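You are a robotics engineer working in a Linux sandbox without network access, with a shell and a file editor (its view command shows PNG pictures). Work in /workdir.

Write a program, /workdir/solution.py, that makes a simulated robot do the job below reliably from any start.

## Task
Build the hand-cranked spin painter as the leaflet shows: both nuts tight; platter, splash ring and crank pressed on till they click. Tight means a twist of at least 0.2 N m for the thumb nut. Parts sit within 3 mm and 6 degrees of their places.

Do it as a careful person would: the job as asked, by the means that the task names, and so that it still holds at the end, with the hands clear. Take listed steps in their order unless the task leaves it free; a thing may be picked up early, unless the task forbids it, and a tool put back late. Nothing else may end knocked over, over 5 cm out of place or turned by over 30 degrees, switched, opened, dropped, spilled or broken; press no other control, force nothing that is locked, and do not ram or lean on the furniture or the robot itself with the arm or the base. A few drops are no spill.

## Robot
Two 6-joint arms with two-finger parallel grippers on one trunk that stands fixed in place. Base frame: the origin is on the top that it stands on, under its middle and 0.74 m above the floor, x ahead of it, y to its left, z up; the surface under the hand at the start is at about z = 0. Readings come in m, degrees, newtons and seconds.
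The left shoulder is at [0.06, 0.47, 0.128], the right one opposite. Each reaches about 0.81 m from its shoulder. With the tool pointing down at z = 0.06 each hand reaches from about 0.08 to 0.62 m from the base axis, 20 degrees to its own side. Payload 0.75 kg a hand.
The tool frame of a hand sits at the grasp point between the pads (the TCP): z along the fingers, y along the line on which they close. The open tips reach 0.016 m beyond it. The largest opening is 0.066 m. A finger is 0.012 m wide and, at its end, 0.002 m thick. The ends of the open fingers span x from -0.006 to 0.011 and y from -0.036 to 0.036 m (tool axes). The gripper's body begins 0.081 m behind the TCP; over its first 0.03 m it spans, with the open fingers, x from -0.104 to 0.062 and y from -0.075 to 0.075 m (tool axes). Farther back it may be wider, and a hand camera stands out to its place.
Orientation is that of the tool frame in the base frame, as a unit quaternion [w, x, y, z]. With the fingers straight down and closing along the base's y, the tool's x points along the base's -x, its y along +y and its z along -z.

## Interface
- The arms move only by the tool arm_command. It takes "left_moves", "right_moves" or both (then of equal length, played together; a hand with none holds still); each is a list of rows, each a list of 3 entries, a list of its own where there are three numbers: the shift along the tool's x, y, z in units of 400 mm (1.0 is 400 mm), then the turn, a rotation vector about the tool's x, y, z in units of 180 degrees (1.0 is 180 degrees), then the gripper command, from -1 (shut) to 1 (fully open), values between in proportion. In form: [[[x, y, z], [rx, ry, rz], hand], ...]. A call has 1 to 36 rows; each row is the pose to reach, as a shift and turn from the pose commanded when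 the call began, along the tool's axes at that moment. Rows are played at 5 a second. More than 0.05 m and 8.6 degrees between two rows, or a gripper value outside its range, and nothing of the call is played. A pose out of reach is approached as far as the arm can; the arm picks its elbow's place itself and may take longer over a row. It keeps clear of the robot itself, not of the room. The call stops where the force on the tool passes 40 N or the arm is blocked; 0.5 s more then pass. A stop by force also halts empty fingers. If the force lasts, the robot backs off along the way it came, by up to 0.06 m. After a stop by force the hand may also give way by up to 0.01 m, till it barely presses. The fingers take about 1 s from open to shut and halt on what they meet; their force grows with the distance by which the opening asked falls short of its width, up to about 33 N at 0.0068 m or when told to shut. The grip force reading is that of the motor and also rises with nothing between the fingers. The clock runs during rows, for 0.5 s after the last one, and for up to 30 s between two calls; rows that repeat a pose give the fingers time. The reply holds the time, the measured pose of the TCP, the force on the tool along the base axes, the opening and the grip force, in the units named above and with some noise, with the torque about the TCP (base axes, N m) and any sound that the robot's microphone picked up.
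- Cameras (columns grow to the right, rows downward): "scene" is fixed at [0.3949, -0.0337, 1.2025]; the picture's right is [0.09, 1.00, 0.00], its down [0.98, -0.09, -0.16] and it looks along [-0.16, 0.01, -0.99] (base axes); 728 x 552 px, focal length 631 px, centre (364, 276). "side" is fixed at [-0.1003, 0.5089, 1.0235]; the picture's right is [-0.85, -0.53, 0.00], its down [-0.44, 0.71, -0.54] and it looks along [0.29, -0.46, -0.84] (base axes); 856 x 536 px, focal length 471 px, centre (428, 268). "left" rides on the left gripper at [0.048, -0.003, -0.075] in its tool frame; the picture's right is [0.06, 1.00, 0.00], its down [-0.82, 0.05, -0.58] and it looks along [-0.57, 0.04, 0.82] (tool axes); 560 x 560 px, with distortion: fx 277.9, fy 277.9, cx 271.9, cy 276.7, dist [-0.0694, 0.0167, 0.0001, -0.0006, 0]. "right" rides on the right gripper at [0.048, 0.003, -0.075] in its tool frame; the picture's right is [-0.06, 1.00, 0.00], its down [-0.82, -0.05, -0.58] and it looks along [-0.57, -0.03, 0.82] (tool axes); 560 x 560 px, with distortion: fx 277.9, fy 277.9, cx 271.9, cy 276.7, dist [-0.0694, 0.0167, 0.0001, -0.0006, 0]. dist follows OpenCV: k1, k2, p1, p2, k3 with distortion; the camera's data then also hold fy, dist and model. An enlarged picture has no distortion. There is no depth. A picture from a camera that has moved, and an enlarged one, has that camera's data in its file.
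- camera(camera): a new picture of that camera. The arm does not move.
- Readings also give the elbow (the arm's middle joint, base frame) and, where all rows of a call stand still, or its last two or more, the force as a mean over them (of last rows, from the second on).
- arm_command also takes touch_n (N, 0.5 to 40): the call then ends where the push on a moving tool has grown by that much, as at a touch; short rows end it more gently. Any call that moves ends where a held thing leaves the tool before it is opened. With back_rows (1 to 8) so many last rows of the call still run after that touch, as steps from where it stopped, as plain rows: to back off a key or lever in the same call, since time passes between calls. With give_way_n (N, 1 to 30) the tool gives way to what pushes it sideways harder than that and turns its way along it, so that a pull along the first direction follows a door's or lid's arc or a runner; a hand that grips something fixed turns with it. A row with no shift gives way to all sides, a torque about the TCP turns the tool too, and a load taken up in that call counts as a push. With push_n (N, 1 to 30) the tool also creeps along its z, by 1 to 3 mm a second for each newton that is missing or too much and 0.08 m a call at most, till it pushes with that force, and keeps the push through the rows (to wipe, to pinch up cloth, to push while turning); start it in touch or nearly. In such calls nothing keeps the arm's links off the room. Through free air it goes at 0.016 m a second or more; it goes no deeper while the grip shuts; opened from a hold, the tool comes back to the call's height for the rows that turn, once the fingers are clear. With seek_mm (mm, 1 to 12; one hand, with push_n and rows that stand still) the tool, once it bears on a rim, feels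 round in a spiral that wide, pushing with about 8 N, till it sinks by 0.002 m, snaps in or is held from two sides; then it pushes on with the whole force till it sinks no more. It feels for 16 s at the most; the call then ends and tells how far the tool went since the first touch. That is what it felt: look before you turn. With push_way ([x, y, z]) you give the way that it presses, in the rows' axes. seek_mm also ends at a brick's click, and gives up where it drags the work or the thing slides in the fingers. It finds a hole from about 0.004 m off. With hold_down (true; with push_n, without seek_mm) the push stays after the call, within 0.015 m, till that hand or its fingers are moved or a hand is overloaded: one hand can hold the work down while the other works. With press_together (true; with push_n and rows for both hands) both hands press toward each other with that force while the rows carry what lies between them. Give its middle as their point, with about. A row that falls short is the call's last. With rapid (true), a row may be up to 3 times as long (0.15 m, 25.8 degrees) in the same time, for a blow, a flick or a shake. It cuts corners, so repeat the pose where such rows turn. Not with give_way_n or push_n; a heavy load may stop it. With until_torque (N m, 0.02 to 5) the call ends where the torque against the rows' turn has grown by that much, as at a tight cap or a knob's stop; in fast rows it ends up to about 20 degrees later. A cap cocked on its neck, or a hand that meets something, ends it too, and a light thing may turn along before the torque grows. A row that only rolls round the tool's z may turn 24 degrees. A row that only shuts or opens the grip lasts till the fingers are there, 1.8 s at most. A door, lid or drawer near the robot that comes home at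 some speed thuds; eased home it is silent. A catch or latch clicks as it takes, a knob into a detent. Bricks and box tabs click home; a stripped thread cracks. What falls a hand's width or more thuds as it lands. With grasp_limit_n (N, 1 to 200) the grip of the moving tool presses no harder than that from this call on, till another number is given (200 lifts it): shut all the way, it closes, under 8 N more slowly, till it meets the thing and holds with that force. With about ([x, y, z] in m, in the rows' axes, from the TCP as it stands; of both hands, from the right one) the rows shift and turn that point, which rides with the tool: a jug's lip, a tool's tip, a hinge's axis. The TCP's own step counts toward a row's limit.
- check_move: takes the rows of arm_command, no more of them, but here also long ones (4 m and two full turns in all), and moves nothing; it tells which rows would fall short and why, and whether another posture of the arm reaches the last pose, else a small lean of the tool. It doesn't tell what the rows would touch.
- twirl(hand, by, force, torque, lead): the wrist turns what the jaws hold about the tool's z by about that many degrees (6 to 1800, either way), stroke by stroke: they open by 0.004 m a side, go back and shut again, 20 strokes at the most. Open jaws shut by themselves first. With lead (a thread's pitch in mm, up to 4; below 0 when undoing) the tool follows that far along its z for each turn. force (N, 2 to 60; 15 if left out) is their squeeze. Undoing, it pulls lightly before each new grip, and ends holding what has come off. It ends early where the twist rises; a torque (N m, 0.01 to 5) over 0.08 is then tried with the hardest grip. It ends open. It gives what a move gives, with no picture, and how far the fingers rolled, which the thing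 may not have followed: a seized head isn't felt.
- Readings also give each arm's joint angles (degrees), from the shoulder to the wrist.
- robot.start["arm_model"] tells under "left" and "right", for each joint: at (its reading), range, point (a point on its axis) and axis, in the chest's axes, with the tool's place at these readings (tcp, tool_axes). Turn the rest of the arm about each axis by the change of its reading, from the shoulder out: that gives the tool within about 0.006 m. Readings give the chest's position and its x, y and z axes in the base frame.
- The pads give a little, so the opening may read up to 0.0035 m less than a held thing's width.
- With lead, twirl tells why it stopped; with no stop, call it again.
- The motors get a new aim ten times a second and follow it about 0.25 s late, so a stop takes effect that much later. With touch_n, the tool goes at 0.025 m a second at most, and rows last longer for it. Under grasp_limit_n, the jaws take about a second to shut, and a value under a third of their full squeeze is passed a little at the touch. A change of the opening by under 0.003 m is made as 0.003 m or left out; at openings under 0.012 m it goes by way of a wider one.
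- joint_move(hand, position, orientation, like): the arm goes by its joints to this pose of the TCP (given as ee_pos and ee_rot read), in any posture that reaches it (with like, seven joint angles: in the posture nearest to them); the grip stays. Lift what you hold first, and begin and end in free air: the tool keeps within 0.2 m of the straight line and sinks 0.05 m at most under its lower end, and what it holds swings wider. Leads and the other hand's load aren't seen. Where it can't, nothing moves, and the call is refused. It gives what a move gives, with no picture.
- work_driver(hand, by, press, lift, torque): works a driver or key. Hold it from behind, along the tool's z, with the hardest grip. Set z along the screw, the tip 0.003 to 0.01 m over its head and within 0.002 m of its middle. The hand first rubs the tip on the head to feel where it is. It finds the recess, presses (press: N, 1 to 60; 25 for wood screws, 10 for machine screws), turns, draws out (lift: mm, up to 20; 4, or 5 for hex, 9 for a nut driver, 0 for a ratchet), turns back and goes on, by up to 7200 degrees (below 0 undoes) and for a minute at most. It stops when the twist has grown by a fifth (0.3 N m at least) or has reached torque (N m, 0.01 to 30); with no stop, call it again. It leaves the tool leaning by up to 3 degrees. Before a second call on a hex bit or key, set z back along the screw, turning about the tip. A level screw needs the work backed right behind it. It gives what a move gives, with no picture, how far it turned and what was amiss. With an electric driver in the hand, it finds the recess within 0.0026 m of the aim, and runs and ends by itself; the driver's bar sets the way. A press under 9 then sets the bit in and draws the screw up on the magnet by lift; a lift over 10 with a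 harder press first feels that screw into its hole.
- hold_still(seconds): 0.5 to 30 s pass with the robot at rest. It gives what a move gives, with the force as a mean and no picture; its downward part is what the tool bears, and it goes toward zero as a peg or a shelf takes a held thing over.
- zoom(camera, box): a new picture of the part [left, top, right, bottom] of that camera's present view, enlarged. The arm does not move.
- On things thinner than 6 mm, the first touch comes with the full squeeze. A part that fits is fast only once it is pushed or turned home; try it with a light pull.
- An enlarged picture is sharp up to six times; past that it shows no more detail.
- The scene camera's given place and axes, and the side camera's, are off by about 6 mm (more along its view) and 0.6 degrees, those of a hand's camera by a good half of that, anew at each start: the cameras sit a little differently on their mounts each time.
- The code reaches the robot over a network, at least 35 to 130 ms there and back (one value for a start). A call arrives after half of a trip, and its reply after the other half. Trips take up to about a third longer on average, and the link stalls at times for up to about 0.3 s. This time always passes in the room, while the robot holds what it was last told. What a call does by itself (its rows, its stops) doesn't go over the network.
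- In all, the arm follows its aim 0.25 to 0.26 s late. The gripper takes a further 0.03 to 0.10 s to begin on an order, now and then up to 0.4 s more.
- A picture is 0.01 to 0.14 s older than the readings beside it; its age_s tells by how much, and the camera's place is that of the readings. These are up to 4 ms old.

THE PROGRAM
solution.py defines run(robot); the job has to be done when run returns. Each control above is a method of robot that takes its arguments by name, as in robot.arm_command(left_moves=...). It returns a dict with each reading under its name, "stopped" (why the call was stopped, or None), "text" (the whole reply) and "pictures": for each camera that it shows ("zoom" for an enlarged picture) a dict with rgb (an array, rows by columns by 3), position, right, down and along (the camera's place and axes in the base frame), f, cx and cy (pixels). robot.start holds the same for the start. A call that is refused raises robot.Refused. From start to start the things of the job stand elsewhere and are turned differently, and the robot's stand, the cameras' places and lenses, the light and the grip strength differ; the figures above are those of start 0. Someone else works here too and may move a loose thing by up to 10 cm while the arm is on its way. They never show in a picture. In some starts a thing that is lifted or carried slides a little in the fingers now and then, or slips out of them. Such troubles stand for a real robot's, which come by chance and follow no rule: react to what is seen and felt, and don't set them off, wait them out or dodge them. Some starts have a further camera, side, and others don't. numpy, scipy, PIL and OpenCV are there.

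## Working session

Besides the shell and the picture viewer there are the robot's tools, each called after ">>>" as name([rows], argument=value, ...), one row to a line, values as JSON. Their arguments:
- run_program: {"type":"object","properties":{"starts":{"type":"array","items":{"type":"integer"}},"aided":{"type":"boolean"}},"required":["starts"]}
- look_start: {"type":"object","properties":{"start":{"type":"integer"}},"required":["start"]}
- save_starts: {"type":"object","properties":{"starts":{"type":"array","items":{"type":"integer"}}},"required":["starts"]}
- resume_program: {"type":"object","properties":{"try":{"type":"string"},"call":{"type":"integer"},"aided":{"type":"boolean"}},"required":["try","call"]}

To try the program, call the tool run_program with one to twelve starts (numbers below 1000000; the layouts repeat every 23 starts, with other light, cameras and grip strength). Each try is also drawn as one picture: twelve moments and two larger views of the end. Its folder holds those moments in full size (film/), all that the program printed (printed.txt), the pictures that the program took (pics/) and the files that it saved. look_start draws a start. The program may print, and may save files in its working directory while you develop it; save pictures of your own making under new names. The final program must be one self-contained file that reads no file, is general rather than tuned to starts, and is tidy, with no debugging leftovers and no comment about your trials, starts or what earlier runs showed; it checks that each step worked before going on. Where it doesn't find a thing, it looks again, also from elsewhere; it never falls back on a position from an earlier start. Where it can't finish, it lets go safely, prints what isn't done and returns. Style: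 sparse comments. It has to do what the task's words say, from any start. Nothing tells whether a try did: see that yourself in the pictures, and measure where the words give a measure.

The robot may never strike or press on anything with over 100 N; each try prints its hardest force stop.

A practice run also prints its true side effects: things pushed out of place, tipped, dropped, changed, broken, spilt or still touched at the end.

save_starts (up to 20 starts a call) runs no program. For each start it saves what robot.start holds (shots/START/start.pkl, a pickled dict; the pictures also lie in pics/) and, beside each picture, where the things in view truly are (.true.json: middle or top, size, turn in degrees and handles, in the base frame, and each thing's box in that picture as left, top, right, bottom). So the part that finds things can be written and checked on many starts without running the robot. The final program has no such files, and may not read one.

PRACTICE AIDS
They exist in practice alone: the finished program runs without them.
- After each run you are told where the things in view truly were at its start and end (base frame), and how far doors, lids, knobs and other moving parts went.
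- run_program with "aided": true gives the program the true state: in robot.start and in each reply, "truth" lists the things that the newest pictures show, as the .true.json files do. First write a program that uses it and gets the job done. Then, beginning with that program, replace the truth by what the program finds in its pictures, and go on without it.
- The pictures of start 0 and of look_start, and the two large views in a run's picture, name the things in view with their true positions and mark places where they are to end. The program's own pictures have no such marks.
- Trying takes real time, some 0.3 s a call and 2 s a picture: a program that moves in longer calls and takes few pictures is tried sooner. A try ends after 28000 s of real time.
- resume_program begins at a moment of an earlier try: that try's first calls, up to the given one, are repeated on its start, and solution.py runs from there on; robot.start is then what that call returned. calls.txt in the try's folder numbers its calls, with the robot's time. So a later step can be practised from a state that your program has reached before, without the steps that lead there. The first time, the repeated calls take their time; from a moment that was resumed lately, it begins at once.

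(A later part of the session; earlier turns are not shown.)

```bash
cd /workdir; cat src/h_survey.py src/d_fit.py; cat dev/main.py dev/final.py dev/mk.py dev/mkfinal.py
```

```text
# ---------------------------------------------------------------- surveying the table

class Survey:
    """Calibrates the arms and keeps track of where the parts are."""

    # Hand poses for the left arm: place, yaw, pitch and roll. The right arm mirrors them.
    HIGH_VIEWS = [(0.30, 0.30, 0.18, 30, 0, 0), (0.30, 0.28, 0.17, 120, -10, 0), (0.22, 0.12, 0.2, 40, -20, 0)]
    LOW_VIEWS = [(0.19, 0.17, 0.14, 150, 0, 15), (0.16, 0.07, 0.14, 60, 20, 0), (0.18, 0.0, 0.135, 0, -10, -12),
                 (0.28, 0.02, 0.14, 100, 0, 0), (0.32, 0.25, 0.14, -50, 5, 10)]

    def __init__(self, robot):
        self.robot = robot
        self.arms = {side: Arm(robot, side) for side in ("left", "right")}
        self.fixed = {camera: Picture(data, camera) for camera, data in robot.start["pictures"].items()
                      if camera not in self.arms}
        self.calibration = Calibration(self.arms, self.fixed)
        self.room = Room(self.arms.values())
        self.tones, self.active, self.upset, self.missed = {}, None, set(), []

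    @property
    def work(self):
        return [part for part in self.room.parts if part.fitted]

    def part(self, kind):
        parts = [part for part in self.room.parts if part.kind is kind]
        return max(parts, key=lambda part: (part.fitted, part.score), default=None)

    def relief(self, *skip):
        return Relief([part for part in self.room.parts if part not in skip
                       and (part.fitted or part.score > LIKELY and not part.perched)])

    def screens(self, *skip):
        return [solid for part in self.relief(*skip).parts for solid in part.solids]

    def go(self, arm, goal, width=None, load=(), by=None):
        if not reachable(goal):
            raise Failed("a pose is out of reach")
        if self.active not in (None, arm):
            self.park()
        self.active = arm
        grip = None if width is None else arm.opening(width)
        stops = [goal] if by is None or not reachable(by) else [by, goal]
        way = self.room.route(arm, stops[0], max(arm.width, width or 0), load)
        reply = arm.travel(way + stops[1:], grip, self.room.pace(arm, goal))
        if reply["stopped"] or norm(arm.tool()[:3, 3] - arm.tool(goal)[:3, 3]) > 0.025:
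            arm.adrift = True
            raise Failed("the arm did not get where it was sent")

    @staticmethod
    def parked(arm):
        return arm.joints(tool_pose((0.36, 0.88 * arm.shoulder[1], 0.24), 0))

    def park(self):
        if self.active:
            self.go(self.active, self.parked(self.active), Arm.OPEN)
            self.active = None

    def fixed_view(self, camera, box=None):
        if box is None:
            data = self.robot.camera(camera=camera)["pictures"][camera]
        else:
            data = self.robot.zoom(camera=camera, box=[int(b) for b in box])["pictures"]["zoom"]
        picture = Picture(data, camera)
        picture.T, picture.table = self.calibration.pose(picture), self.tones.get(camera)
        picture.masks = placed([solid for arm in self.arms.values() for solid in arm.solids()], inv(picture.T))
        return picture

    def overview(self):
        """Whole and enlarged views of the work area from the fixed cameras."""
        pictures = [self.fixed_view(camera) for camera in self.fixed]
        area = np.mgrid[-0.05:0.66:0.03, -0.62:0.56:0.03, 0:1].reshape(3, -1).T
        for whole in list(pictures):
            uv = whole.project(area)
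            uv = uv[whole.inside(uv)]
            low, size = uv.min(0), np.ptp(uv, axis=0)
            count = 3 if whole.source == "scene" else 2
            for corner in itertools.product(np.linspace(0, 1 - 1.2 / count, count), repeat=2):
                tile = low + size * corner, low + size * np.add(corner, 1.2 / count)
                if np.all((uv > tile[0]) & (uv < tile[1]), 1).mean() > 0.04:
                    pictures.append(self.fixed_view(whole.source, np.concatenate(tile)))
        return pictures

    def hand_view(self, arm, target=None, radius=0.0):
        """A picture from the hand's camera, enlarged to this radius round a target."""
        box = None
        if target is not None:
            whole = arm.lens
            whole.T = arm.camera()
            half = np.clip(whole.f * radius / norm(target - whole.eye), whole.size[0] / 12, whole.size[0] / 2)
            middle = np.clip(whole.project(target), half, whole.size - half)
            box = *(middle - half), *(middle + half)
        picture = arm.look(box)
        picture.table = self.tones.get(arm.side)
        return picture

    def tour(self, arm, views):
        side, pictures = np.sign(arm.shoulder[1]), []
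        for x, y, z, yaw, pitch, roll in views:
            T = tool_pose((x, side * y, z), -side * yaw * DEG, pitch * DEG) @ turn(0, side * roll * DEG)
            q = arm.joints(T)
            if reachable(q) and self.room.clearance(arm, q, Arm.OPEN, self.room.obstacles()) > 0.02:
                with contextlib.suppress(Failed):
                    self.go(arm, q, Arm.OPEN)
                    arm.play([arm.aim])
                    pictures.append(self.hand_view(arm))
        return pictures

    def calibrate(self, pictures):
        for picture in pictures:
            self.calibration.add(picture)
        agreed = self.calibration.solve()
        for picture in pictures:
            picture.T = self.calibration.pose(picture)
        return agreed

    def set_tones(self, pictures):
        for source in {picture.source for picture in pictures} - set(self.tones):
            self.tones[source] = np.median([table_tone(picture) for picture in pictures if picture.source == source
                                            and picture.f < 1.2 * min(p.f for p in pictures if p.source == source)], 0)
        for picture in pictures:
            picture.table = self.tones[picture.source]

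    def prepare(self):
        for arm in self.arms.values():
            arm.travel([self.parked(arm)], 1.0)
        pictures = self.overview()
        self.set_tones(pictures)
        self.calibrate(pictures)
        self.room.leaflet = find_leaflet(pictures[:len(self.fixed)])
        for arm, views in itertools.product(self.arms.values(), (self.HIGH_VIEWS, self.LOW_VIEWS)):
            toured = self.tour(arm, views)
            agreed = self.calibrate(toured)
            pictures += toured
        self.park()
        if min(agreed.values()) < 4:
            raise Failed("the arms could not be calibrated")
        for picture in pictures:
            picture.T = self.calibration.pose(picture)
        self.set_tones(pictures)
        self.calibration.views.clear()
        self.take_stock(pictures, [*KIT, WASHER_REST])
        self.search(KIT)
        if any(self.part(kind) is None for kind in (BASE, BRIDGE)):
            raise Failed("the base or the bridge plate is not found")
        self.part(BASE).fitted = True
        if self.part(BRIDGE).support:
            self.room.parts.append(Part(BRIDGE_REST, shift(z=-self.part(BRIDGE).T[2, 3]) @ self.part(BRIDGE).T, 9.0))

    def stacked(self, a, b):
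        """Whether one of two parts may lie on or in the other."""
        return a.kind is not b.kind and any(
            under.kind is STACKS.get(part.kind) or part.perched or part.kind in self.upset and under.kind is RING
            for part, under in ((a, b), (b, a)))

    def take_stock(self, pictures, kinds):
        """Adds the parts that these pictures show; where two claim one spot, the larger and surer one stays."""
        built = [solid for part in self.work for solid in part.solids]
        relief = self.relief(*(part for part in self.room.parts if part.kind in self.upset and not part.fitted))
        plate = self.part(BRIDGE)
        hints = {kind: [plate.T @ shift(x * MM, 0, 8 * MM) for x in range(-150, 151, 20) if abs(x - SMALL) > 15]
                 for kind in self.upset & {COLLAR, WASHER} if plate}  # These are as white as the plate.
        seen = ranked([s for picture in pictures for s in sightings(picture, kinds, self.upset, built, relief, hints)])
        seen = [Part(*s) for s in seen if s[2] > 0.42]
        for part, missed in itertools.product(seen, self.missed):
            part.score *= 0.55 if part.kind is missed.kind and norm((part.T - missed.T)[:3, 3]) < 15 * MM else 1.0
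        for a, b in itertools.combinations([part for part in seen if part.support is WASHER_REST and part.score > SURE], 2):
            x, y, _ = (a.T - b.T)[:3, 3]
            if abs(np.hypot(x, y) - 52 * MM) < 3 * MM:  # Two washers show where their rest is, which they largely hide.
                seen.append(Part(WASHER_REST, flat(*(a.T + b.T)[:2, 3] / 2, 0.0, np.arctan2(y, x)), min(a.score, b.score)))
        claims = sorted(self.room.parts + seen, key=lambda part: (not part.fitted, -part.score * part.kind.radius ** 0.2))
        taken, kept = self.room.taken(), []
        for part in claims:
            outline = part.footprint
            if not part.fitted:
                if any(overlap(outline, other) > 0.6 for other in taken) or any(
                        overlap(outline, theirs) > (0.05 if part.kind is other.kind else 0.3)
                        for other, theirs in kept if not self.stacked(part, other)):
                    continue
                if part.support is WASHER_REST and part.score < 2 and not any(
                        other.kind is WASHER_REST and overlap(outline, other.footprint) > 0.5 for other in claims):
                    continue
            kept.append((part, outline))
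        self.room.parts = [part for part, _ in kept]
        inwards = 0.075 if self.work else 0.0  # Parts are laid out well clear of the walls, but may be moved nearer.
        self.room.spread += [part.T[1, 3] - np.sign(part.T[1, 3]) * inwards for part in self.room.parts if part.score > SURE]

    def outlooks(self):
        """Pictures of the table from ever more places."""
        self.park()
        yield self.overview()
        for arm in self.arms.values():
            yield self.tour(arm, [(0.3, 0.16, 0.24, 0, 0, 0)]) + self.overview()
        for arm, bearing in itertools.product(self.arms.values(), range(-25, 110, 32)):
            ahead = np.array([np.cos(bearing * DEG), -np.sin(bearing * DEG)])
            yield self.tour(arm, [(*(abs(arm.shoulder[:2]) + out * ahead), 0.2, bearing, pitch, 0)
                                  for out, pitch in ((0.28, -35), (0.44, -10))])

    def search(self, wanted, sure=SURE):
        """Looks until so many parts of each kind are known with some certainty."""
        def missing():
            return [kind for kind, count in wanted.items()
                    if sum(part.kind is kind and part.score > sure for part in self.room.parts) < count]

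        outlooks = self.outlooks()
        while missing() and (pictures := next(outlooks, None)) is not None:
            self.take_stock(pictures, [*missing(), WASHER_REST])


# ---------------------------------------------------------------- fitting shapes to pictures

def outline(solids, picture, others=()):
    """The pieces of edge that a picture shows, with their pixels and normals there."""
    pieces = np.concatenate([solid.edges(picture.eye) for solid in solids])
    pieces = pieces[in_sight(picture, pieces.mean(1), [*solids, *others, *picture.blinds])]
    ends = picture.project(pieces)
    return pieces.mean(1), unit(ends[:, 1] - ends[:, 0])[:, ::-1] * (1, -1)


def nudge(pivot, step):
    return pivot @ twist(step) @ inv(pivot)


def pixel_shifts(picture, points, pivot, spread):
    uv = picture.project(points)
    return uv, np.array([picture.project(apply(nudge(pivot, row), points)) - uv
                         for row in np.diag(1e-3 * spread)]) * 1e3


def contrast(across, along):
    return np.maximum(across - along, 0) / (across + along + 0.07 ** 2)


def search(solids, T, picture, pivot, spread, others=()):
    """Tries a grid of small moves about the pivot. Returns the best pose, and the grid's steps in pixels and as moves."""
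    points, normals = outline(placed(solids, T), picture, others)
    if len(points) < 10:
        return T, 0.0, spread
    every = 1 + len(points) // 160
    uv, shifts = pixel_shifts(picture, points[::every], pivot, spread)
    reach, cell = norm(shifts).mean(1), 1.0
    while np.prod(2 * np.floor(reach / cell) + 1) > 2500:
        cell *= 1.15
    counts = np.floor(reach / cell)
    grid = np.stack(np.meshgrid(*[np.arange(-n, n + 1) / max(n, 1) for n in counts]), -1).reshape(-1, 6)
    room = np.abs(shifts).sum(0) + 4 * cell
    low = np.maximum((uv - room).min(0), 0).astype(int)
    crop = picture.tones[low[1]:int((uv + room)[:, 1].max()), low[0]:int((uv + room)[:, 0].max())]
    if min(crop.shape[:2]) < 4 * cell:
        return T, 0.0, spread
    crop = cv2.resize(crop, None, fx=1 / cell, fy=1 / cell, interpolation=cv2.INTER_AREA)
    gx, gy = cv2.Sobel(crop, -1, 1, 0, scale=0.25), cv2.Sobel(crop, -1, 0, 1, scale=0.25)
    xx, xy, yy = (gx * gx).sum(2), (gx * gy).sum(2), (gy * gy).sum(2)
    angles = np.arange(8, dtype=np.float32)[:, None, None] * np.pi / 8
    across = (xx + yy + (xx - yy) * np.cos(2 * angles)) / 2 + xy * np.sin(2 * angles)
    maps = contrast(across, xx + yy - across) * np.minimum(0.6 + across ** 2 / (across ** 2 + 0.002), 1.4)
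    bins = np.round(np.arctan2(*normals[::every].T[::-1]) * 8 / np.pi).astype(int) % 8
    at = ((uv - low + 0.5 + np.tensordot(grid, shifts, 1)) / cell).astype(int)
    scores = maps[bins, at[..., 1].clip(0, len(xx) - 1), at[..., 0].clip(0, xx.shape[1] - 1)].mean(1)
    scores *= 1 - 0.04 * (grid ** 2).sum(1)
    return nudge(pivot, grid[scores.argmax()] * spread) @ T, cell, spread / np.maximum(counts, 1)


def nearest_edges(picture, uv, normals, window):
    """How far along each normal the likeliest edge lies, and how clear it is."""
    steps = np.arange(-window - 1, window + 1.01, 0.25)
    spots = uv[:, None] + steps[:, None] * normals[:, None]
    a, b, c = (sample(picture.tones, spots + k * normals[:, None, ::-1] * (1, -1)) for k in (-1, 0, 1))
    across = norm((a + b + c)[:, 8:] - (a + b + c)[:, :-8]) ** 2 / 9
    peak = np.pad((across[:, 1:-1] >= across[:, 2:]) & (across[:, 1:-1] >= across[:, :-2]), ((0, 0), (1, 1)))
    clear = peak * contrast(across, norm(a - c)[:, 4:-4] ** 2) * np.exp(-(steps[4:-4] / window) ** 2)
    return steps[4:-4][clear.argmax(1)], clear.max(1)


def refine(solids, T, pictures, pivot, spread, others=(), windows=(4, 3, 2, 2)):
    """Draws the shape's edges onto the pictures'. Returns the pose and the share of edges that were met."""
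    x, start = np.zeros(6), T
    for window in windows:
        rows = []
        for picture in pictures:
            points, normals = outline(placed(solids, T), picture, others)
            if len(points) >= 10:
                uv, shifts = pixel_shifts(picture, points, pivot, spread)
                rows.append(((shifts * normals).sum(2).T, *nearest_edges(picture, uv, normals, window)))
        if not rows:
            return start, 0.0
        J, gaps, clear = map(np.concatenate, zip(*rows))
        weighted = J.T * clear / (1 + (2.5 * gaps / window) ** 2) * min(1, 100 / len(gaps))
        x += np.linalg.solve(weighted @ J + 4 * np.eye(6), weighted @ gaps - 4 * x)
        T = nudge(pivot, x * spread) @ start
    return T, clear.mean()


def match(solids, T, picture, spread, pivot=None, others=()):
    """Finds a shape within `spread` (three shifts, three turns about the pivot) of a pose."""
    spread = steps = np.array(spread, float)
    fits = []
    for stage in range(5):
        at = shift(*T[:3, 3]) if pivot is None else pivot
        T, cell, steps = search(solids, T, picture, at, np.minimum(steps * (2 if stage == 1 else 1), spread), others)
        if stage:
            fits.append(refine(solids, T, [picture], at, spread, others))
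            if cell < 3 or fits[-1][1] > 0.72:
                break
    return max(fits, key=lambda fit: fit[1])

def run(robot):
    robot = Recorder(robot); t = time.time(); k = -1
    try:
        if STATE:
            ws = loads(base64.b64decode(STATE)); robot.n = CALL
        else:
            ws = Workshop(robot); ws.prepare()
            for p in ws.room.parts: dbg(p.kind.name, pose(p.T), round(p.score, 2))
        for k in range(FIRST, LAST):
            checkpoint(ws, k); dbg('==== seat', k, SEATS[k].kind.name, 'real', round(time.time() - t), 'clock', robot.t)
            try: ws.persist(SEATS[k])
            except Failed:
                print('GAVE UP', k); dbg('GAVE UP'); ws.free_hand()
                if k < 9: raise
        checkpoint(ws, LAST); ws.withdraw(); ws.overview(); print('done', robot.t, round(time.time() - t))
    except Exception:
        dbg(traceback.format_exc()); print(k, traceback.format_exc()[-80:]); checkpoint(ws, 'x')
    finally:
        robot.save()


def run(robot):
    workshop, todo = Workshop(robot), list(SEATS)
    try:
        workshop.prepare()
        while todo:
            workshop.persist(todo[0])
            todo.pop(0)
    except (*TROUBLES, robot.Refused) as trouble:
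        print(f"Stopped, as {trouble}. Not fitted: {', '.join(seat.kind.name for seat in todo)}.")
    workshop.withdraw()
"""mk.py [last] | mk.py last run first [main]"""
import sys, glob, base64
a=sys.argv[1:]; last=int(a[0]) if a else 18
head="STATE, CALL, FIRST, LAST = None, 0, 0, %d\n"%last
if len(a)>2:
    f=sorted(glob.glob(f'/workdir/runs/{a[1]}/ck_{a[2]}_*.pkl'))[0]; call=int(f[:-4].split('_')[-1])
    head="STATE, CALL, FIRST, LAST = %r, %d, %d, %d\n"%(base64.b64encode(open(f,'rb').read()).decode(),call,int(a[2].rstrip('abc')),last); print('resume',a[1],'call',call)
import os; main=os.environ.get("M","main")
open('/workdir/solution.py','w').write(''.join(open(f).read() for f in sorted(glob.glob('/workdir/src/*.py')))+open('/workdir/dev/devwrap.py').read()+head+open(f'/workdir/dev/{main}.py').read())
import glob, re, ast
s=''.join(open(f).read() for f in sorted(glob.glob('/workdir/src/*.py')))+open('/workdir/dev/final.py').read()
s=''.join(l for l in s.splitlines(True) if not l.lstrip().startswith('dbg('))
assert 'dbg' not in s
ast.parse(s); open('/workdir/solution.py','w').write(s); print(len(s.splitlines()), max(map(len,s.splitlines())))
```

```bash
cd /workdir; cat src/g_room.py; cat dev/lib.py dev/ed.py dev/sm.sh
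```

```text
# ---------------------------------------------------------------- room and routes

class Part:
    def __init__(self, kind, T, score=1.0):
        self.kind, self.T, self.score, self.fitted = kind, T, score, False

    @property
    def solids(self):
        return placed(self.kind.solids, self.T)

    @property
    def footprint(self):
        return footprint(apply(self.T, self.kind.hull))

    @property
    def perched(self):
        return not self.fitted and self.kind.perched(self.T)

    @property
    def support(self):
        """The kind of rest that must be under the part for it to lie at its height, if any."""
        return STACKS.get(self.kind) if self.T[2, 3] > 4 * MM and not self.perched else None


def footprint(points):
    return cv2.convexHull((points[:, :2] / MM).astype(np.float32))


def overlap(a, b):
    return cv2.intersectConvexConvex(a, b)[0] / min(cv2.contourArea(a), cv2.contourArea(b))


class Room:
    """What stands on the table, and ways for an arm to get past it."""

    SHEET = np.mgrid[0:1, -0.21:0.211:0.015, 0:0.31:0.015].reshape(3, -1).T
    TENT = np.r_[apply(turn(1, 30 * DEG), SHEET), apply(shift(0.305) @ turn(1, -30 * DEG), SHEET)]
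    CRUISE = 0.085

    def __init__(self, arms):
        self.parts, self.leaflet, self.spread = [], None, [0.0]
        self.tried = []
        feet = [shift(*arm.shoulder[:2]) for arm in arms]
        self.feet = [[Round(50, 0, 70)], *([Round(118, 0, 15).moved(T)] for T in feet)]
        pole = Round(28, 0, 450).moved(shift(z=0.08) @ turn(1, -20 * DEG))
        self.body = hull([*sum(self.feet, []), pole, *(Round(70, 15, 110).moved(T) for T in feet)])
        self.dice = np.random.default_rng(0)

    def solids(self, *skip):
        return [solid for part in self.parts if part not in skip for solid in part.solids]

    def taken(self):
        """Footprints of the robot and the leaflet."""
        return [footprint(hull(foot)) for foot in self.feet] + [footprint(apply(self.leaflet, self.TENT))]

    def rise(self, part, T):
        """How far over a pose a part has to be to be clear of what stands in or under it."""
        points = hull(self.solids(part))
        inside = box(*np.array([part.kind.hull.min(0) - UP, part.kind.hull.max(0) + UP]) / MM).moved(T).distance(points) < 0
        return HOVER + max(0.0, points[inside, 2].max(initial=0) - T[2, 3]) * upright(T)

    def obstacles(self, *skip):
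        """Points, each with the distance to keep from it."""
        groups = [(self.body, 5 * MM)] + [(apply(part.T, part.kind.hull), 0) for part in self.parts if part not in skip]
        if self.leaflet is not None:
            groups.append((apply(self.leaflet, self.TENT), np.minimum(0.17 * self.TENT[:, 2], 14 * MM)))
        return np.concatenate([np.c_[points, np.full(len(points), pad)] for points, pad in groups])

    def wall_room(self, arm, shoulder, corners):
        """How far arm and hand keep from the walls that may stand beyond the shoulder, the outermost part and the leaflet."""
        side = np.sign(arm.shoulder[1])
        outermost = max(side * arm.shoulder[1] - 0.02, *(side * y for y in self.spread))
        return min(outermost + 0.11 - (side * corners[:, 1]).max(),
                   outermost + 0.132 - (side * apply(shoulder, UPPER_ARM.hull)[:, 1]).max(),
                   1.0 if self.leaflet is None else self.leaflet[0, 3] + 0.205 - corners[:, 0].max())

    def pace(self, arm, q):
        """How far a row may take the tool on its way to these joints: less near a wall."""
        shoulder, _, _, tool = arm.frames(q)
        return 0.035 if self.wall_room(arm, shoulder, hull(placed(HAND, tool))) > 0.025 else 0.014

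    def clearance(self, arm, q, width, obstacles, load=()):
        """The least room, up to 3 cm, round arm, hand and load; the table is not counted."""
        shoulder, elbow, _, tool = arm.frames(q)
        hand = placed([*HAND, *fingers(width), *load], tool)
        near = obstacles[norm(obstacles[:, :3] - tool[:3, 3]) < 0.26]
        high = obstacles[obstacles[:, 2] > 0.15]
        gaps = [(solid.distance(near[:, :3]) - near[:, 3]).min(initial=0.03) for solid in hand]
        gaps.append((FOREARM.moved(elbow).distance(high[:, :3]) - high[:, 3]).min(initial=0.03))
        corners = hull(hand[:len(HAND)])
        wall = self.wall_room(arm, shoulder, corners)
        return min(*gaps, arm.shoulder_room(q), max(wall, 4 * wall), corners[:, 2].min() - 7 * MM)

    @staticmethod
    def via(arm, q, height, radius):
        """Joints for the tool raised to a height and, as asked or as needed, drawn in towards the shoulder."""
        T = arm.tool(q)
        T[2, 3] = max(T[2, 3], height)
        out = (T[:3, 3] - arm.shoulder) * (1, 1, 0)
        pulls = (norm(out) - radius if radius else 0) + np.arange(0, 0.3, 0.01)
        options = arm.joints(np.array([shift(*-pull * unit(out)) for pull in pulls]) @ T)
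        return options[np.isfinite(options[:, 0]).argmax()]

    def route(self, arm, goal, width, load=()):
        """Waypoints from where the arm is to some joints: up, across at cruising height and down, or round about."""
        obstacles, ends = self.obstacles(), np.array([arm.q, goal])
        tools, hand = arm.tool(ends), hull([*fingers(width), *load])
        at_ends = np.array([self.clearance(arm, q, width, obstacles, load) for q in ends])
        lows = np.array([apply(T, hand)[:, 2].min() for T in tools])

        def spare(q):
            T = arm.tool(q)
            away = T[:3, 3] - tools[:, :3, 3]
            over = apply(T, hand)[:, 2].min() - min(self.CRUISE, *(lows + 2 * (norm(away[:, :2]) - 0.025).clip(0)))
            wanted = min(18 * MM, *(at_ends - 2 * MM + 0.15 * norm(away)))
            return over + 8 * MM if over < -8 * MM else self.clearance(arm, q, width, obstacles, load) - wanted

        heights = self.CRUISE + (tools[:, 2, 3] - lows).max() + np.array([0, 0.035, 0.07, 0.11, 0.16])
        usual = [self.via(arm, q, *way) for q in ends for way in itertools.product(heights, (None, 0.45, 0.33))]
        for count, allowance in ((0, 0), (60, 0), (200, -4 * MM)):
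            others = ends + self.dice.normal(size=(count, 2, 6)) * (9, 10, 13, 0, 12, 30) * DEG
            stops = [q for q in [*usual, *others.reshape(-1, 6)] if arm.allows(q) and spare(q) >= allowance]
            way = shortest_way(arm, np.array([*ends, *stops]), lambda q: spare(q) >= allowance)
            if way is not None:
                return way
        raise Failed("there is no clear way for the arm")


def shortest_way(arm, stops, free):
    """The shortest chain of stops from the first to the second along which all joints are free, or None."""
    tips = arm.tool(stops)[:, :3, 3]
    lengths = norm(tips - tips[:, None]) + 0.08 * abs(stops - stops[:, None]).max(-1) + 0.02
    clear = functools.cache(lambda a, b: all(map(free, arm.rows([stops[b]], stops[a], 0.02))))
    for _ in range(300):
        before, chain = dijkstra(lengths, indices=0, return_predecessors=True)[1], [1]
        if before[1] < 0:
            return None
        while chain[0]:
            chain.insert(0, before[chain[0]])
        legs = [sorted(leg) for leg in zip(chain, chain[1:])]
        a, b = next((leg for leg in legs if not clear(*leg)), (0, 0))
        if a == b:
            return list(stops[chain[1:]])
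        lengths[a, b] = lengths[b, a] = 0
    return None


Stance = collections.namedtuple("Stance", "cost tool hover")
Plan = collections.namedtuple("Plan", "cost part goal seat arm grip pick place")
HOVER = 0.022
SURE, LIKELY = 0.75, 0.52
LEAN = 62 * DEG


def spun(T, period):
    """All poses in which a part looks as it does at T."""
    return T @ turn(2, np.arange(0, 2 * np.pi - 1e-3, period or 15 * DEG))


def stances(arm, tools, rise, lean=LEAN):
    """The usable ones of these tool poses, cheapest first, with the joints that hover over each."""
    tools = tools[(-tools[:, 2, 2] > np.cos(lean)) & (abs(tools[:, 2, 1]) < 0.45)]
    if not len(tools):
        return []
    q, hover = arm.joints(tools), arm.joints(shift(z=rise) @ tools)
    leans = np.arccos(np.clip(-tools[:, 2, 2], -1, 1))
    costs = (leans / (15 * DEG)) ** 2 + ((50 - hover[:, 2] / DEG).clip(0) / 14) ** 2 + (q[:, 5] / (130 * DEG)) ** 4
    usable = np.isfinite(costs) & (hover[:, 2] > 22 * DEG)
    return sorted((Stance(*s) for s in zip(costs[usable], tools[usable], hover[usable])), key=lambda s: s.cost)


def best_stance(room, arm, options, width, obstacles, bound):
    best = Stance(bound, None, None)
    for stance in options:
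        if stance.cost >= best.cost:
            break
        gap = min(room.clearance(arm, q, width, obstacles) for q in (arm.joints(stance.tool), stance.hover))
        tried = sum(norm(difference(stance.tool, T) * (20, 20, 20, 1, 1, 0.5)) < 0.15 for T in room.tried)
        cost = stance.cost + (max(0.0, 10 * MM - gap) / (5 * MM)) ** 2 + 2 * tried ** 2
        digs = stance.tool[2, 2] > -0.99 and hull(placed(fingers(width)[::2], stance.tool))[:, 2].min() < -2.5 * MM
        if gap > 1.5 * MM and cost < best.cost and not digs:
            best = stance._replace(cost=cost)
    return best if best.tool is not None else None


def pick_rise(kind, T, G):
    """How far over its grip the hand waits and looks."""
    return HOVER + max(0.0, apply(T, kind.hull)[:, 2].max() - (T @ G @ PINCH)[2, 3])


def plan_carry(room, arms, part, start, goals, seat=None, bound=40.0):
    """The cheapest arm, grip and stances for carrying a part to one of some poses, on a seat or not; or None."""
    kind, obstacles, choices, best = part.kind, room.obstacles(part), [], None
    rise, lean = (room.rise(part, goals[0]), seat.lean) if seat else (HOVER, LEAN)
    grips = [grip for grip in GRIPS[kind] if not seat or grip is GRIPS[kind][0] or grip.narrow]
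    for arm, grip in itertools.product(arms, grips):
        for G in grip.tools:
            places = stances(arm, goals @ G, rise, lean)
            picks = places and stances(arm, spun(start, kind.period) @ G, pick_rise(kind, start, G))
            if picks:
                picks = [pick._replace(cost=pick.cost + 10 * grip.narrow) for pick in picks]
                choices.append((picks[0].cost + places[0].cost, arm, grip, G, picks, places))
    for least, arm, grip, G, picks, places in sorted(choices, key=lambda choice: choice[0]):
        if least >= bound:
            break
        pick = best_stance(room, arm, picks, grip.opening, obstacles, bound - places[0].cost)
        place = pick and best_stance(room, arm, places, grip.opening, obstacles, bound - pick.cost)
        if place:
            bound = pick.cost + place.cost
            best = Plan(bound, part, place.tool @ inv(G), seat, arm, grip, pick, place)
    return best


def free_spots(room, arms, part):
    """Some places on the table with room for a part, in easy reach of one arm or of both."""
    spots = np.mgrid[0.08:room.leaflet[0, 3]:0.015, -0.33:0.331:0.015].reshape(2, -1).T
    outlines = room.taken() + [other.footprint for other in room.parts if other is not part]
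    gaps = np.array([min(-cv2.pointPolygonTest(outline, tuple(spot / MM), True) for outline in outlines)
                     for spot in spots]) * MM - part.kind.radius
    spots, crowded = spots[gaps > 0.015], ((0.05 - gaps[gaps > 0.015]).clip(0) / 0.02) ** 2
    reach = np.array([((norm(spots - arm.shoulder[:2]) - 0.38) / 0.1) ** 2 for arm in arms])
    chosen = []
    for costs in (*reach, reach.sum(0)):
        few = []
        for spot in spots[np.argsort(costs + crowded)]:
            if len(few) < 3 and all(norm(spot - other) > 0.06 for other in few):
                few.append(spot)
        chosen += few
    return chosen


def plan_relay(room, arms, part, goals, seat, bound):
    """A first carry to a free spot, from which a second one gets the part to its seat; or None."""
    best = None
    for spot in free_spots(room, arms, part):
        first = plan_carry(room, arms, part, part.T, spun(shift(*spot), 0), None, bound)
        second = first and plan_carry(room, arms, part, first.goal, goals, seat, bound - first.cost)
        if second:
            best = first._replace(cost=first.cost + second.cost)
            bound = best.cost - 0.5
    return best


def plan_turn(room, arms, part, goals, seat, bound):
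    """A carry that leaves a fallen part on its side, and so that a hand can then set it upright; or None."""
    best, rest = None, inv(flat(*part.T[:2, 3], 0.0, yaw_of(part.T))) @ part.T
    if part.T[2, 2] < -0.9 and part.kind.falls:
        rest = part.kind.falls[0]
    for spot in free_spots(room, arms, part):
        for T in spun(shift(*spot), 45 * DEG) @ rest:
            first = plan_carry(room, arms, part, part.T, spun(T, part.kind.period), None, bound)
            second = first and (plan_carry(room, arms, part, T, spun(shift(*spot), 0), None, bound - first.cost)
                                or plan_carry(room, arms, part, T, goals, seat, bound - first.cost))
            if second:
                best = first._replace(cost=first.cost + second.cost)
                bound = best.cost - 0.5
    return best
import sys, glob, json, pickle, os
from PIL import Image
for _f in sorted(glob.glob('/workdir/src/*.py')): exec(compile(open(_f).read(), _f, 'exec'))
np.set_printoptions(precision=2, suppress=True, linewidth=220)
def loadpic(f, source=None):
    d = json.load(open(f[:-4] + '.json')); d['rgb'] = np.array(Image.open(f).convert('RGB')); return d
class FakeRobot:
    def __init__(s, run):
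        s.start, s.log = pickle.load(open(run + '/log.pkl', 'rb'))
        s.start['pictures'] = {f.split('_')[-1][:-4]: loadpic(f) for f in glob.glob(run + '/pics/000_*.png')}
def picfiles(run):
    return [f for f in sorted(glob.glob(run + '/pics/*.png'), key=lambda f: int(f.split('/')[-1].split('_')[0])) if not f.split('/')[-1].startswith('000_')]
from mont import mont
def unpack(d):
    p = Picture.__new__(Picture); p.__dict__.update(d); return p
def loadviews(run):
    out, arms = pickle.load(open(run + '/views.pkl', 'rb'))
    return [(n, unpack(d)) for n, d in out], arms
def replay(run, n=None):
    """pictures of a run, in order, with joints"""
    rb = FakeRobot(run); arms = {s: Arm(rb, s) for s in ('left', 'right')}; fs = iter(picfiles(run)); out = []; last = rb.start
    for i, (name, kw, r) in enumerate(rb.log):
        if name in ('camera', 'zoom'):
            p = Picture(loadpic(next(fs)), kw['camera']); p.call = i + 1
            if p.source in arms:
                a = arms[p.source]; p.joints = a.solve(p.given @ inv(a.mount)); p.masks = placed(fingers(last[p.source + '_grip_width']), inv(a.mount))
            out.append(p)
            if n and len(out) >= n: break
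        else: last = r
    return rb, arms, out
def overlay(p,solids,others=(),scale=1,col=(0,255,255),im=None):
    if im is None: im=cv2.resize(p.rgb,None,fx=scale,fy=scale,interpolation=cv2.INTER_CUBIC)
    pts,_=outline(list(solids),p,others)
    for u in p.project(pts): cv2.circle(im,tuple(np.round(((u+.5)*scale-.5)*16).astype(int)),13,col,-1,cv2.LINE_AA,4)
    return im
KINDS=[*KIT,WASHER_REST,BRIDGE_REST]
dbg=print
KN={k.name:k for k in KINDS}; KN['spinner base']=BASE
def truth_pose(t):
    return flat(t['centre'][0],t['centre'][1],t['foot_top_z'][0],t['yaw']*DEG)
def loadpics(run):
    out=[]
    for d in pickle.load(open(run+'/pics.pkl','rb')):
        p=unpack(d); p.masks=getattr(p,'masks',[]); out.append(p)
    return out
def crop(p,at,r,size=200):
    uv=p.project(np.array(at)); h=p.f*r/norm(np.array(at)-p.eye); s=size/(2*h)
    return cv2.warpAffine(p.rgb,np.float32([[s,0,size/2-s*uv[0]],[0,s,size/2-s*uv[1]]]),(size,size),flags=cv2.INTER_CUBIC)
def label(im,t):
    im=im.copy(); cv2.putText(im,t,(2,12),0,0.42,(0,0,0),3); cv2.putText(im,t,(2,12),0,0.42,(255,255,0),1); return im
def show(run,kind,T,r=None):
    ims=[]
    for k,p in enumerate(loadpics(run)):
        if in_sight(p,T[None,:3,3].copy(),[])[0]:
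            U,sc=judge(kind,T,p,0.008); pts=np.concatenate([apply(U@s.at,s.core) for s in kind.coloured])
            t=np.median(sample(p.tones,p.project(pts)),0)-p.table
            ims.append(label(crop(p,T[:3,3],r or kind.radius*1.8),'%d %.2f %.2f|%.1f %.2f %.2f'%(k,sc,colour_share(kind,U,p),t.mean(),t[0]-t[1],t[1]-t[2])))
    return ims
exec(open('/workdir/dev/devwrap.py').read().split('_pic_init')[0]); dbg=print
def picfile(run, call):
    return None
def loadfits(run):
    run='/workdir/runs/'+run
    fits=loads(open(run+'/fits.pkl','rb').read()); files=picfiles(run)
    npic=max(f['picture'].no for f in fits)
    log=pickle.load(open(run+'/log.pkl','rb'))[1]; total=sum(n in('camera','zoom') for n,_,_ in log)
    for f in fits:
        p=f['picture']
        if p.rgb is None:
            p.file=files[len(files)-total+p.no-1]; p.rgb=np.array(Image.open(p.file).convert('RGB')); p.__dict__.pop('tones',None)
    return fits
def viewfits(run, ids, out='v/f.png', cols=3, size=500, plain=False):
    fits=loadfits(run); ims=[]
    for i in ids:
        f=fits[i]; p=f['picture']; sc=size/p.rgb.shape[1]
        im=cv2.resize(p.rgb,None,fx=sc,fy=sc,interpolation=cv2.INTER_AREA if sc<1 else cv2.INTER_CUBIC)
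        if not plain: im=overlay(p,placed(f['solids'],f['out'][0]),f['others'],sc,im=im)
        ims.append(label(im,'%d %s %.2f'%(i,f['by'][0],f['out'][1])))
    mont(ims,'/workdir/'+out,min(cols,len(ims)))
def loadck(run, tag):
    return loads(open(sorted(glob.glob(f'/workdir/runs/{run}/ck_{tag}_*.pkl'))[0],'rb').read())
def plot(series, title='', xr=(-1,1), yr=(-2,2), size=(380,300)):
    im=np.full((size[1],size[0],3),255,np.uint8); X=lambda x:int((x-xr[0])/(xr[1]-xr[0])*size[0]); Y=lambda y:int((yr[1]-y)/(yr[1]-yr[0])*size[1])
    for k in np.linspace(0,1,5):
        x=xr[0]+k*(xr[1]-xr[0]); y=yr[0]+k*(yr[1]-yr[0]); cv2.line(im,(X(x),0),(X(x),size[1]),(200,)*3); cv2.line(im,(0,Y(y)),(size[0],Y(y)),(200,)*3)
    for (xs,ys),col in zip(series,((255,0,0),(0,0,255),(0,160,0),(200,130,0),(0,0,0),(200,0,200))):
        for x,y in zip(xs,ys): cv2.circle(im,(X(np.clip(x,*xr)),Y(np.clip(y,*yr))),2,col,-1)
    cv2.putText(im,f'{title} x{xr} y{yr}',(3,12),0,0.4,(0,0,0)); return im
class Knob(Round): pass
def shots(run, ws, first, last):
    """The pictures of these calls, posed with the calibration of a checkpoint."""
    d='/workdir/runs/'+run; log=pickle.load(open(d+'/log.pkl','rb'))[1]; files=picfiles(d)
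    total=sum(n in('camera','zoom') for n,_,_ in log); fs=iter(files[len(files)-total:]); out=[]
    class R:
        def camera(s,camera): return {'pictures':{camera:s.data}}
        def zoom(s,camera,box): return {'pictures':{'zoom':s.data}}
    rb=ws.robot=R()
    for a in ws.arms.values(): a.robot=rb
    for i,(name,kw,r) in enumerate(log[:last]):
        if name in('camera','zoom'):
            f=next(fs)
            if i+1<first: continue
            rb.data=loadpic(f); c=kw['camera']
            if c in ws.arms: p=ws.arms[c].look(kw.get('box')); p.table=ws.tones[c]
            else: p=ws.fixed_view(c,kw.get('box'))
            p.call=i+1; out.append(p)
        elif i+1>first-30:
            for a in ws.arms.values():
                if a.side+'_ee_pos' in r: a.read(r)
    return out
def sub(f, a, b):
    f='/workdir/src/'+f; s=open(f).read(); assert s.count(a)==1, (f, a[:50], s.count(a)); open(f,'w').write(s.replace(a,b))
def between(f, a, b, new):
    f='/workdir/src/'+f; s=open(f).read(); i=s.index(a); j=s.index(b,i) if b else len(s); open(f,'w').write(s[:i]+new+s[j:])
#!/bin/bash
# sm.sh RUN from to pattern
awk -v a=${2:-0} -v b=${3:-99999} '$1>=a && $1<=b' /workdir/runs/$1/dbg.txt | grep -v "   fit " | grep -E "${4:-====|TROUBLE|GAVE|INJECT|plan |inspect|stopped|heard}" | sed 's/ \[[-0-9. ]*\] \[[-0-9. ]*\]$//' | cut -c1-${5:-150}
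```

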